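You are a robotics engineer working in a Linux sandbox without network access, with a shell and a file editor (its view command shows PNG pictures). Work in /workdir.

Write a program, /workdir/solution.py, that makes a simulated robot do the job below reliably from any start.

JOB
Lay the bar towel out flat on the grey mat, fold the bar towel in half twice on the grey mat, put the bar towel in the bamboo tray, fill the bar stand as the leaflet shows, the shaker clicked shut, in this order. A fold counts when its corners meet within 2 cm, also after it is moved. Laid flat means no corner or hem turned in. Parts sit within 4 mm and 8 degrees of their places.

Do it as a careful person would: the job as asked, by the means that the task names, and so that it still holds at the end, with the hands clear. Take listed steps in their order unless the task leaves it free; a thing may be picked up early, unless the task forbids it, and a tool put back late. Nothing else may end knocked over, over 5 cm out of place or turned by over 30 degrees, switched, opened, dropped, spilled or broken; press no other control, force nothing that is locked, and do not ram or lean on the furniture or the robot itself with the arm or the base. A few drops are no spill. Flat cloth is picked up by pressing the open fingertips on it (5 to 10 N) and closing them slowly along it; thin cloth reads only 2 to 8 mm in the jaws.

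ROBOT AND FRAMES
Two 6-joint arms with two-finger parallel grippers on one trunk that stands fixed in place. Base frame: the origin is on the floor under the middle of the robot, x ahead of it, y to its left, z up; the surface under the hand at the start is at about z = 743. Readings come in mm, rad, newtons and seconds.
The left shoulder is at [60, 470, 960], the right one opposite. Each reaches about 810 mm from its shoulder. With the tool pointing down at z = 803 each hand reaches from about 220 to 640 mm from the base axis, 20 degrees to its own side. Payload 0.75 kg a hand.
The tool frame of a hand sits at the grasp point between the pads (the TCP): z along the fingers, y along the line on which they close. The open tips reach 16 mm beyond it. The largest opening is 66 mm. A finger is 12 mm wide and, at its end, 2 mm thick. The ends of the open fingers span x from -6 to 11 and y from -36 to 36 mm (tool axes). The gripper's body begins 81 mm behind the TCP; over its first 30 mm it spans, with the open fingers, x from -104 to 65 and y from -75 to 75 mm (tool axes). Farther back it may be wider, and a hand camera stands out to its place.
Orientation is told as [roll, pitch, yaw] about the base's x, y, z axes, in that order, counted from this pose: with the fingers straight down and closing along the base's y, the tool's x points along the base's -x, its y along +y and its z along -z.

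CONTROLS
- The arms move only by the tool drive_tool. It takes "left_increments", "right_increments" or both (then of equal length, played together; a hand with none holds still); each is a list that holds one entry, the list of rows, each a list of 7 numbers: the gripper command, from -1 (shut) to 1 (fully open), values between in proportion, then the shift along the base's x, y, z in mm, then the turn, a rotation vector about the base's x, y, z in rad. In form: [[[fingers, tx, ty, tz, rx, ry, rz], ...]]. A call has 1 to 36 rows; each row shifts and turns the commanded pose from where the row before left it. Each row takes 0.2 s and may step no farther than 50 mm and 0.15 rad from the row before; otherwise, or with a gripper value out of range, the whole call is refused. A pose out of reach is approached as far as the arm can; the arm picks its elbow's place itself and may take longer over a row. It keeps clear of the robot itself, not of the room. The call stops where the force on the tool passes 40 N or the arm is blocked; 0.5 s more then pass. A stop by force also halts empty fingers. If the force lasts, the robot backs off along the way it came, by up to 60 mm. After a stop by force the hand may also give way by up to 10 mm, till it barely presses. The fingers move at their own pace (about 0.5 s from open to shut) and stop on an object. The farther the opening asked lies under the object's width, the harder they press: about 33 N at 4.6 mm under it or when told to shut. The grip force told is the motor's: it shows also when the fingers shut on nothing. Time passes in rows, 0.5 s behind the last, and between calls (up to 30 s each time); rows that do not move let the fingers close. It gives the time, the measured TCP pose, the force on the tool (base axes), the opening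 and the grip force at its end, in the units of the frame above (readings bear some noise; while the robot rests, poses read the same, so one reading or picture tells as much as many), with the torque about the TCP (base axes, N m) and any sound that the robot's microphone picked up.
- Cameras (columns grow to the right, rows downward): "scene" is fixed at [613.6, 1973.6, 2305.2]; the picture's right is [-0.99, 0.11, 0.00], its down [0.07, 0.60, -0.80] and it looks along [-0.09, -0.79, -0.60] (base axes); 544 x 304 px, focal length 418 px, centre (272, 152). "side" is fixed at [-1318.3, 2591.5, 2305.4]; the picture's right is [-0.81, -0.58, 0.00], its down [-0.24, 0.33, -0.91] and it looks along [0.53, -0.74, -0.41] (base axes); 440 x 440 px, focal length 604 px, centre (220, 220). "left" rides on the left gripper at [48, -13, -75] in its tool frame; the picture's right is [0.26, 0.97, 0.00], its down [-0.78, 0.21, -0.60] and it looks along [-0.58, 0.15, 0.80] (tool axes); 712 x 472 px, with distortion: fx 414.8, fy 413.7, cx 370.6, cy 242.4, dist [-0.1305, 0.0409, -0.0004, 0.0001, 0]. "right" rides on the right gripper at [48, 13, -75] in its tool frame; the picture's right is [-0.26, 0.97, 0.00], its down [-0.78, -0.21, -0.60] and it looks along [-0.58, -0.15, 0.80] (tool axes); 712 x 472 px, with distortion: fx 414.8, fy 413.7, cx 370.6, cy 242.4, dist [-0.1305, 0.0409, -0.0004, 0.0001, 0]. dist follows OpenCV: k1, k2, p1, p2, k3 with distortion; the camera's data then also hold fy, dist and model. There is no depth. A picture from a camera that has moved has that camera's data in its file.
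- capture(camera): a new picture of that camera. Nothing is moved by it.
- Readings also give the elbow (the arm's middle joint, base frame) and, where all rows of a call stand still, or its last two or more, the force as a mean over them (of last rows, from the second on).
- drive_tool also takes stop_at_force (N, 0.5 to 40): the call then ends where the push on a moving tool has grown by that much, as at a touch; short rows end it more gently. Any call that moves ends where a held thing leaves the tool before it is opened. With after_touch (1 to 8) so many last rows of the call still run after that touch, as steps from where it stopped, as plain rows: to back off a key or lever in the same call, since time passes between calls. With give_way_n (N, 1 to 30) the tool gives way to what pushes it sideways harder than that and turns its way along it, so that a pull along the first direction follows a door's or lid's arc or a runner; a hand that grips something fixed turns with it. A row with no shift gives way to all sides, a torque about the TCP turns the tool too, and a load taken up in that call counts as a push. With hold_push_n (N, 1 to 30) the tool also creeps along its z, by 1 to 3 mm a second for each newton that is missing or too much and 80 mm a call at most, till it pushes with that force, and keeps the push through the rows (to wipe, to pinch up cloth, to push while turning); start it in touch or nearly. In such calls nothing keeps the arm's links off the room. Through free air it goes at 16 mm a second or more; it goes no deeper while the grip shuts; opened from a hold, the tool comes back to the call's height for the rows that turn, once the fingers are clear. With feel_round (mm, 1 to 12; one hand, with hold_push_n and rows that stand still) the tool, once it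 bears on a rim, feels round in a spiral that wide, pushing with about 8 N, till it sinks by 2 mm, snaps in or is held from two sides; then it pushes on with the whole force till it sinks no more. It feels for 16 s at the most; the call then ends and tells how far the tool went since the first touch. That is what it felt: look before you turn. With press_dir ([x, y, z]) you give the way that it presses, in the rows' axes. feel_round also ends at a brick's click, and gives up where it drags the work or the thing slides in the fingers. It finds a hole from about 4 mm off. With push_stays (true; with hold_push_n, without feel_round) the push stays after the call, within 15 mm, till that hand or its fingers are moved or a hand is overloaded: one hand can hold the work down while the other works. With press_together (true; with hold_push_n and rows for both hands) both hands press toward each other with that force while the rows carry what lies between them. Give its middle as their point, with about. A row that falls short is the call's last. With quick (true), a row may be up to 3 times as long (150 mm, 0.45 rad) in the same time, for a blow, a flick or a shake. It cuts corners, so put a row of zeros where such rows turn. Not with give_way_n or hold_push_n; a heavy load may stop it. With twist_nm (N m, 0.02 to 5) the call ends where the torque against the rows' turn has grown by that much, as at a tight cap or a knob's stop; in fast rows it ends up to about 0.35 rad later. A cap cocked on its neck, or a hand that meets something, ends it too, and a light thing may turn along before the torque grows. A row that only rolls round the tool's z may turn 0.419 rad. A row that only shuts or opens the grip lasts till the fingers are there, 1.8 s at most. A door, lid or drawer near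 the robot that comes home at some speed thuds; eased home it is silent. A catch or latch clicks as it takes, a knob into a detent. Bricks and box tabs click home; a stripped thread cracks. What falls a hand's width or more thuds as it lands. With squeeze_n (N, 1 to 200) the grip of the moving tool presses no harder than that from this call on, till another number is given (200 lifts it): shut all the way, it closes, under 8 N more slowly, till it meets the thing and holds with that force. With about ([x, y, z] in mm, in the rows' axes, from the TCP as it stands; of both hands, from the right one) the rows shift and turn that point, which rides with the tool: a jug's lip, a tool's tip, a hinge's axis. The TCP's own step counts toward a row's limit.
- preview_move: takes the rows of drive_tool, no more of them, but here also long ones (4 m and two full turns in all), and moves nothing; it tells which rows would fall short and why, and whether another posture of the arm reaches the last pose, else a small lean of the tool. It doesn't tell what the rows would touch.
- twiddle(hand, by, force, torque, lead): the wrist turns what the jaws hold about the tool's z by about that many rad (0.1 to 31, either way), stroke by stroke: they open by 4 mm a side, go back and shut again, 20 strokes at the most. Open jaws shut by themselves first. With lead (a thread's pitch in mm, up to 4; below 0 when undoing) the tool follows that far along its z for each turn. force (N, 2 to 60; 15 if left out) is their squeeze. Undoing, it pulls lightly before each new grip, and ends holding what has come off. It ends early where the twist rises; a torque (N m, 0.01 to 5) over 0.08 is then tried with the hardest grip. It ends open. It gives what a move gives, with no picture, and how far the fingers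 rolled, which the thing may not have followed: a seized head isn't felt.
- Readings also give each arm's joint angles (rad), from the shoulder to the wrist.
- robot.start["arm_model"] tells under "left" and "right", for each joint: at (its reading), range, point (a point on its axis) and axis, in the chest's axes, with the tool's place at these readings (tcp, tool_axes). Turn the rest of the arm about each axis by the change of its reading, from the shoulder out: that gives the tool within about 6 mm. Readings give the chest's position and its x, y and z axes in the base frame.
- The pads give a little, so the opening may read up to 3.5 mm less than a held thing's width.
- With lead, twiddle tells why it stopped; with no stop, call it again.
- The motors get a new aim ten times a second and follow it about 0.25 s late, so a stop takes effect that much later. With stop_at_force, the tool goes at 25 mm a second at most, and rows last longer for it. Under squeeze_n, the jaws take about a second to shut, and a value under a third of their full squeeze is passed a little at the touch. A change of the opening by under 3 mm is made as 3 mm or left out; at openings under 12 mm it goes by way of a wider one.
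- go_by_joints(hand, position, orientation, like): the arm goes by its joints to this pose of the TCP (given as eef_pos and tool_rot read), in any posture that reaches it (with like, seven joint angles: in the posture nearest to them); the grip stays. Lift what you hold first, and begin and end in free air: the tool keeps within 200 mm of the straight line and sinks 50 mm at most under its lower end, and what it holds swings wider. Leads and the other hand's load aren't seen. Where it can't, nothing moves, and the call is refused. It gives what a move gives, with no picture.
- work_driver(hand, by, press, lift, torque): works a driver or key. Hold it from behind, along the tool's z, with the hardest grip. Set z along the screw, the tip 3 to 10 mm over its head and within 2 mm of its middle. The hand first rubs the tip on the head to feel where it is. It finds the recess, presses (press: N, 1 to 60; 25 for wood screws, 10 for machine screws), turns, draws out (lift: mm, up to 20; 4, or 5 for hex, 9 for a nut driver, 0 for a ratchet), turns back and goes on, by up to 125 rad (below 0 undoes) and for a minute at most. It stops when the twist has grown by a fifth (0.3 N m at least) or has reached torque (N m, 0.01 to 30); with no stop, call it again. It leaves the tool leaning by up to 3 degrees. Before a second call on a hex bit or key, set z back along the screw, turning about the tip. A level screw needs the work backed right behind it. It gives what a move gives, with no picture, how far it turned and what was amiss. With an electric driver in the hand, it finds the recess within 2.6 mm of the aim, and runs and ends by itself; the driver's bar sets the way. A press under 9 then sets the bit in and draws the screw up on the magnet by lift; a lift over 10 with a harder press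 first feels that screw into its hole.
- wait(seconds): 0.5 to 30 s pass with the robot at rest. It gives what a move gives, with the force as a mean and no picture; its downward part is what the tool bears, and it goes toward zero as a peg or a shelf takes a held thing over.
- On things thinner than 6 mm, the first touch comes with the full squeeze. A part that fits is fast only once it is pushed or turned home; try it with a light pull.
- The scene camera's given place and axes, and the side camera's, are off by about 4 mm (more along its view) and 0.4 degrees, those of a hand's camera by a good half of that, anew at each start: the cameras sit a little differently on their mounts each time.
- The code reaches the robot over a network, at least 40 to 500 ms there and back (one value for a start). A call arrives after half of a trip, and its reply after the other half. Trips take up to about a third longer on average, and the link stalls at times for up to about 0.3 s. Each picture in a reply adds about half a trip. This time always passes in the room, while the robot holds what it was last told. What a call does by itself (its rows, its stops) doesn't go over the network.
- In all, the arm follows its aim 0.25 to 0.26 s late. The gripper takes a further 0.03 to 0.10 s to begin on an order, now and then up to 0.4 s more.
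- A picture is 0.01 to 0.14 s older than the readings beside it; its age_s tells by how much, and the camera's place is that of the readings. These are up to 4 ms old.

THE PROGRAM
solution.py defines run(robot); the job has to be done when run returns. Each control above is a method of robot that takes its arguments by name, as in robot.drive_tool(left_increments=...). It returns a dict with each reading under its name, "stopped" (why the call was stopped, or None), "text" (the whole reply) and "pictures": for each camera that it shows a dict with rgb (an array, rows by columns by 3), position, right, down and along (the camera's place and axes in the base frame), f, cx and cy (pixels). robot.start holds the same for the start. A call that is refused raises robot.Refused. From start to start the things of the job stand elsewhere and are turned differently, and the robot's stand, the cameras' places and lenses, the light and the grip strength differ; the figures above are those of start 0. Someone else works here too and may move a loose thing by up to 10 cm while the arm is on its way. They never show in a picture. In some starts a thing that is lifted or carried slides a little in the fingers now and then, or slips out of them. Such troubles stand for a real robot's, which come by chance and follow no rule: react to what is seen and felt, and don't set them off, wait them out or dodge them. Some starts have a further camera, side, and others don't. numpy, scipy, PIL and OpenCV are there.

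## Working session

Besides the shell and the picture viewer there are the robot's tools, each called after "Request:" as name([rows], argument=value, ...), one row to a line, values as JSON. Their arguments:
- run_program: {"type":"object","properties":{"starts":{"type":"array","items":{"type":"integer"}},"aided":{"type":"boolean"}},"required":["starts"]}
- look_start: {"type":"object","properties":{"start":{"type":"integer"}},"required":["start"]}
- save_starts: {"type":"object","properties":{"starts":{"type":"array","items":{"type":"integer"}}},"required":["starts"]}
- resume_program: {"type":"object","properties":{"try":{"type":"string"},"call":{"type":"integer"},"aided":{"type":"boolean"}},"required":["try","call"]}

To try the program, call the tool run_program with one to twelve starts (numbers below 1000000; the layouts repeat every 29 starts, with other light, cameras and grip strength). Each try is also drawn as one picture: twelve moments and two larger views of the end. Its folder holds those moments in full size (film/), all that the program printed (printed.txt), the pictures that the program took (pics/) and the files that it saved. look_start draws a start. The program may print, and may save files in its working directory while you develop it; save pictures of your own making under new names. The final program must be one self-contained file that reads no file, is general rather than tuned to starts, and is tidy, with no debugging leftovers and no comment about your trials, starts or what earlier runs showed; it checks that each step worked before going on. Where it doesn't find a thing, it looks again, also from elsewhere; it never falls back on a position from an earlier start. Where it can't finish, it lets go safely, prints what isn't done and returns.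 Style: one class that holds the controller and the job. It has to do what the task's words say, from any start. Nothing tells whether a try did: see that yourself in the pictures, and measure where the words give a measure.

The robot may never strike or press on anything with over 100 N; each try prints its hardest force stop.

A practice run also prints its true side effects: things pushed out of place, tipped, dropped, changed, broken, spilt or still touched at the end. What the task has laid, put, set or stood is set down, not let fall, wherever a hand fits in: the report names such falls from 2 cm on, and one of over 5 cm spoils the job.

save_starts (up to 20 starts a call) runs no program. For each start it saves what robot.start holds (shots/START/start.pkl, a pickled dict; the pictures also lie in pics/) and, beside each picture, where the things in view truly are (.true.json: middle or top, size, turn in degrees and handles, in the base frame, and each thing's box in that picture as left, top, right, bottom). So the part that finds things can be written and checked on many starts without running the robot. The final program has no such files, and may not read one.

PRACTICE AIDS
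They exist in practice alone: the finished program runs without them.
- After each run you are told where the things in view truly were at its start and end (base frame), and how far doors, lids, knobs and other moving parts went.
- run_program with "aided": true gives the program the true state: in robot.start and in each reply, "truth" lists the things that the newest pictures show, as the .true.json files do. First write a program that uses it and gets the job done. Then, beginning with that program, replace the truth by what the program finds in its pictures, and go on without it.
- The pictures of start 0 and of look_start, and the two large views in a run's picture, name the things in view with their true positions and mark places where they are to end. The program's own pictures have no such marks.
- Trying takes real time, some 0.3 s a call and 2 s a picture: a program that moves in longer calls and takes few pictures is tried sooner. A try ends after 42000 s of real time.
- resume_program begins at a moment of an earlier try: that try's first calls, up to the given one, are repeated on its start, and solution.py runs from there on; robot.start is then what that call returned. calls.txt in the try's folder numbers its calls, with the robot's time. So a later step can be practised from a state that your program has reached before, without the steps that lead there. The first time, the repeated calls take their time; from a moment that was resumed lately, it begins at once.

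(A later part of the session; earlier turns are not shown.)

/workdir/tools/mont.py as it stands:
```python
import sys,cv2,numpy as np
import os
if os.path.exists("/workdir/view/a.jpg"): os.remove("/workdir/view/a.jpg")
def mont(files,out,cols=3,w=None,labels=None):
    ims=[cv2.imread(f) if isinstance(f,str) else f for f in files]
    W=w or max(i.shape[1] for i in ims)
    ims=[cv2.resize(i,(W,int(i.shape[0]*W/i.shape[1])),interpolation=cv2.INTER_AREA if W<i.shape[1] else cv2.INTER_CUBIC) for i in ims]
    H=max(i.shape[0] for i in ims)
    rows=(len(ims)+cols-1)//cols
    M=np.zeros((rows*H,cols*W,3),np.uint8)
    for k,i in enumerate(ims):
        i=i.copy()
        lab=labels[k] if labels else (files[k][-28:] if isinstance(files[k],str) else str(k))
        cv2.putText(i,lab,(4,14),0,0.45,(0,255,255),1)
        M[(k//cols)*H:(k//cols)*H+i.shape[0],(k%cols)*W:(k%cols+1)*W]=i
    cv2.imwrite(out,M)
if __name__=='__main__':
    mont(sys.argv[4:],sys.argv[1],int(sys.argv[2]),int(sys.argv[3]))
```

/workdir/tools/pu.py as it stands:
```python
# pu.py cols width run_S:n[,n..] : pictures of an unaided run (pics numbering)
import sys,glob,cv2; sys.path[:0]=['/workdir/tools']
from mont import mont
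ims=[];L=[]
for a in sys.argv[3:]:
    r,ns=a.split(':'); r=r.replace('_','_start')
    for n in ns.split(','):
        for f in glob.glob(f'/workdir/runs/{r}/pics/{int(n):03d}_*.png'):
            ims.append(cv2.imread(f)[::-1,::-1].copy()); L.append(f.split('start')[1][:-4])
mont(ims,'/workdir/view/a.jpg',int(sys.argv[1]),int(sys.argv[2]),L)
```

View /workdir/view/b.jpg

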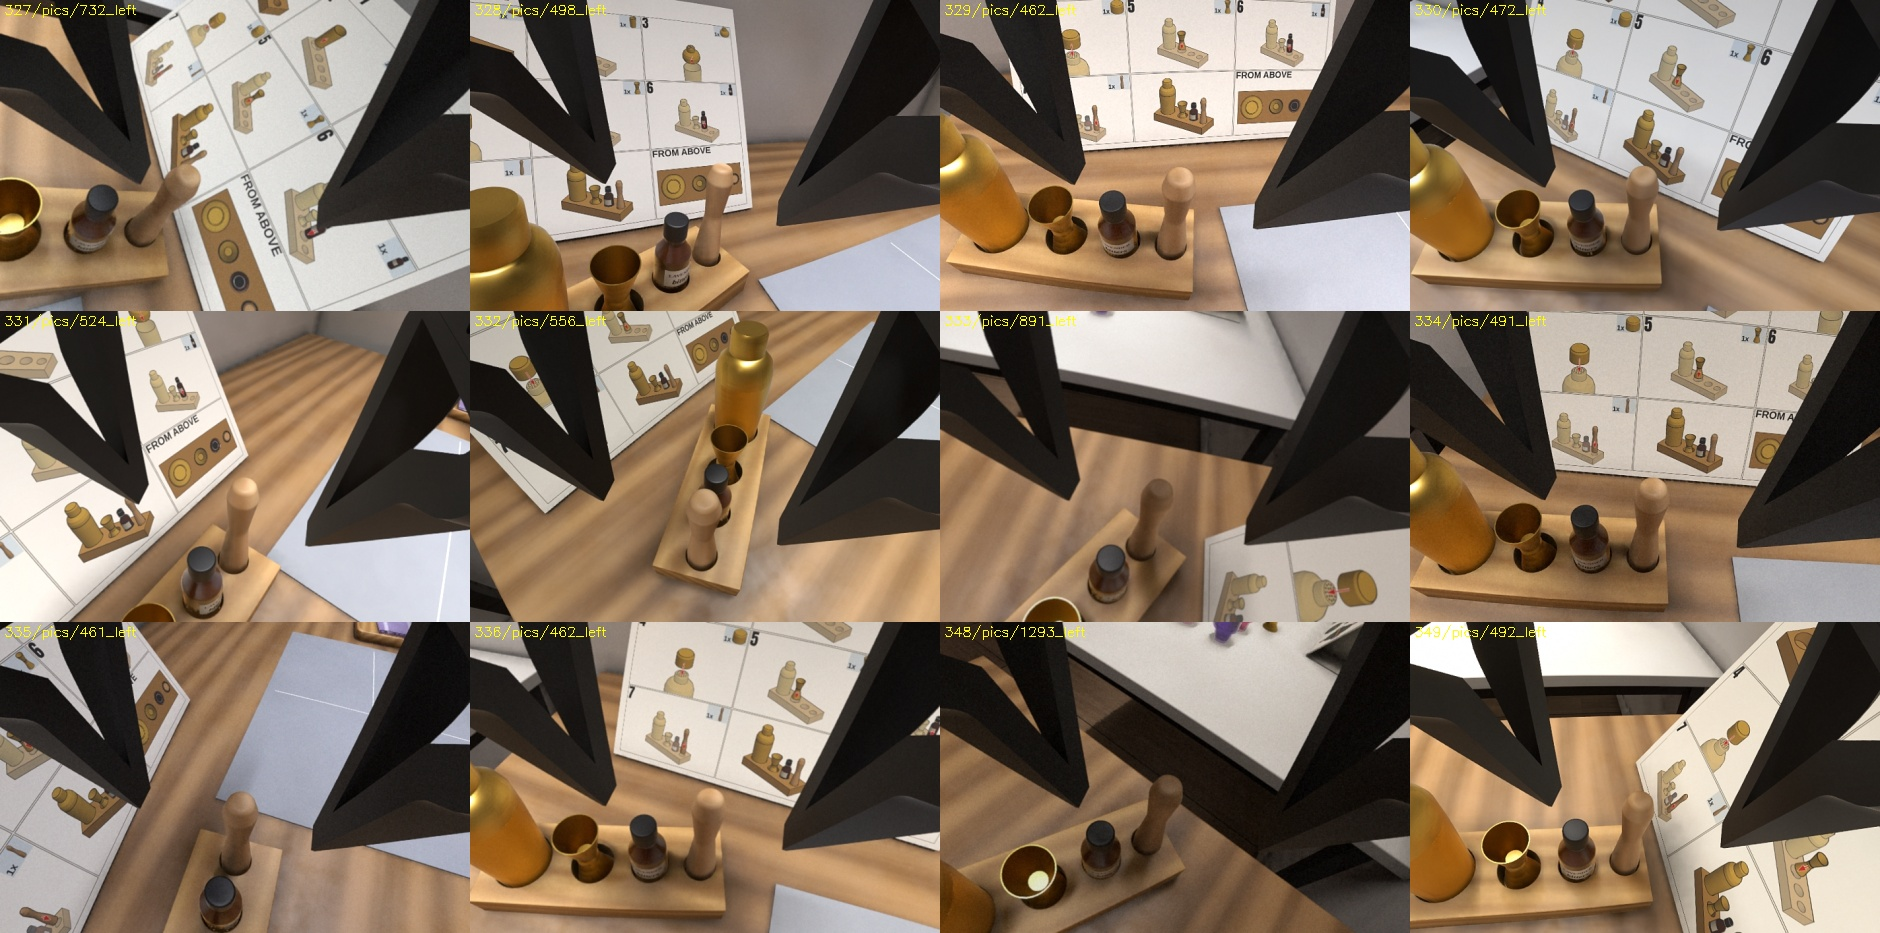

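View /workdir/view/a.jpg

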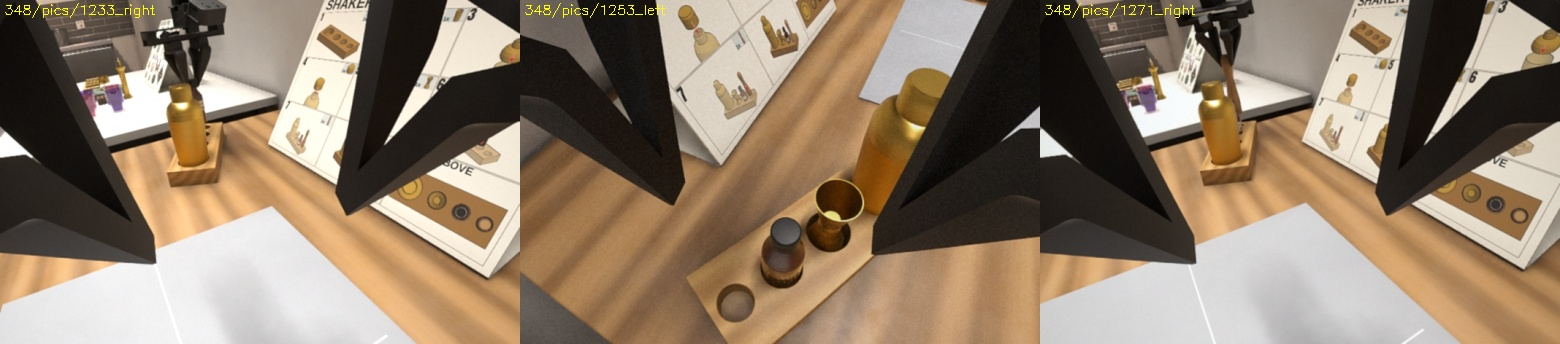

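```bash
cd /workdir; cmp solution.py runs/140_start349/solution.py && cmp solution.py fallback_140.py && echo "same as the tested file"; grep -nE "^\s*(import|from) |^class " solution.py; grep -nE "\bopen\(|pickle|imread|imwrite|truth|DBG|\.say\(|np\.load|print\(" solution.py; cat runs/140_start*/printed.txt | wc -c; python3 tools/pu.py 3 520 140_348:1233,1253,1271
```

```text
same as the tested file
10:from contextlib import suppress
11:from itertools import product
13:import cv2
14:import numpy as np
15:from scipy import ndimage
16:from scipy.optimize import least_squares
17:from scipy.spatial.transform import Rotation
96:class Trouble(Exception):
359:class Bartender:
2128:            print(f"Not done: {', and '.join(undone)}, because {trouble}.")
0
```

View /workdir/view/a.jpg

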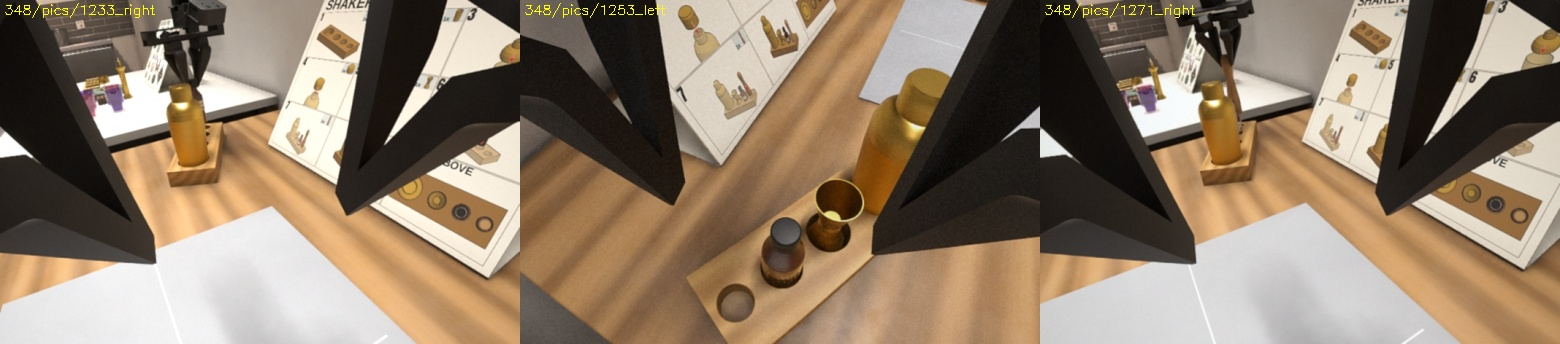

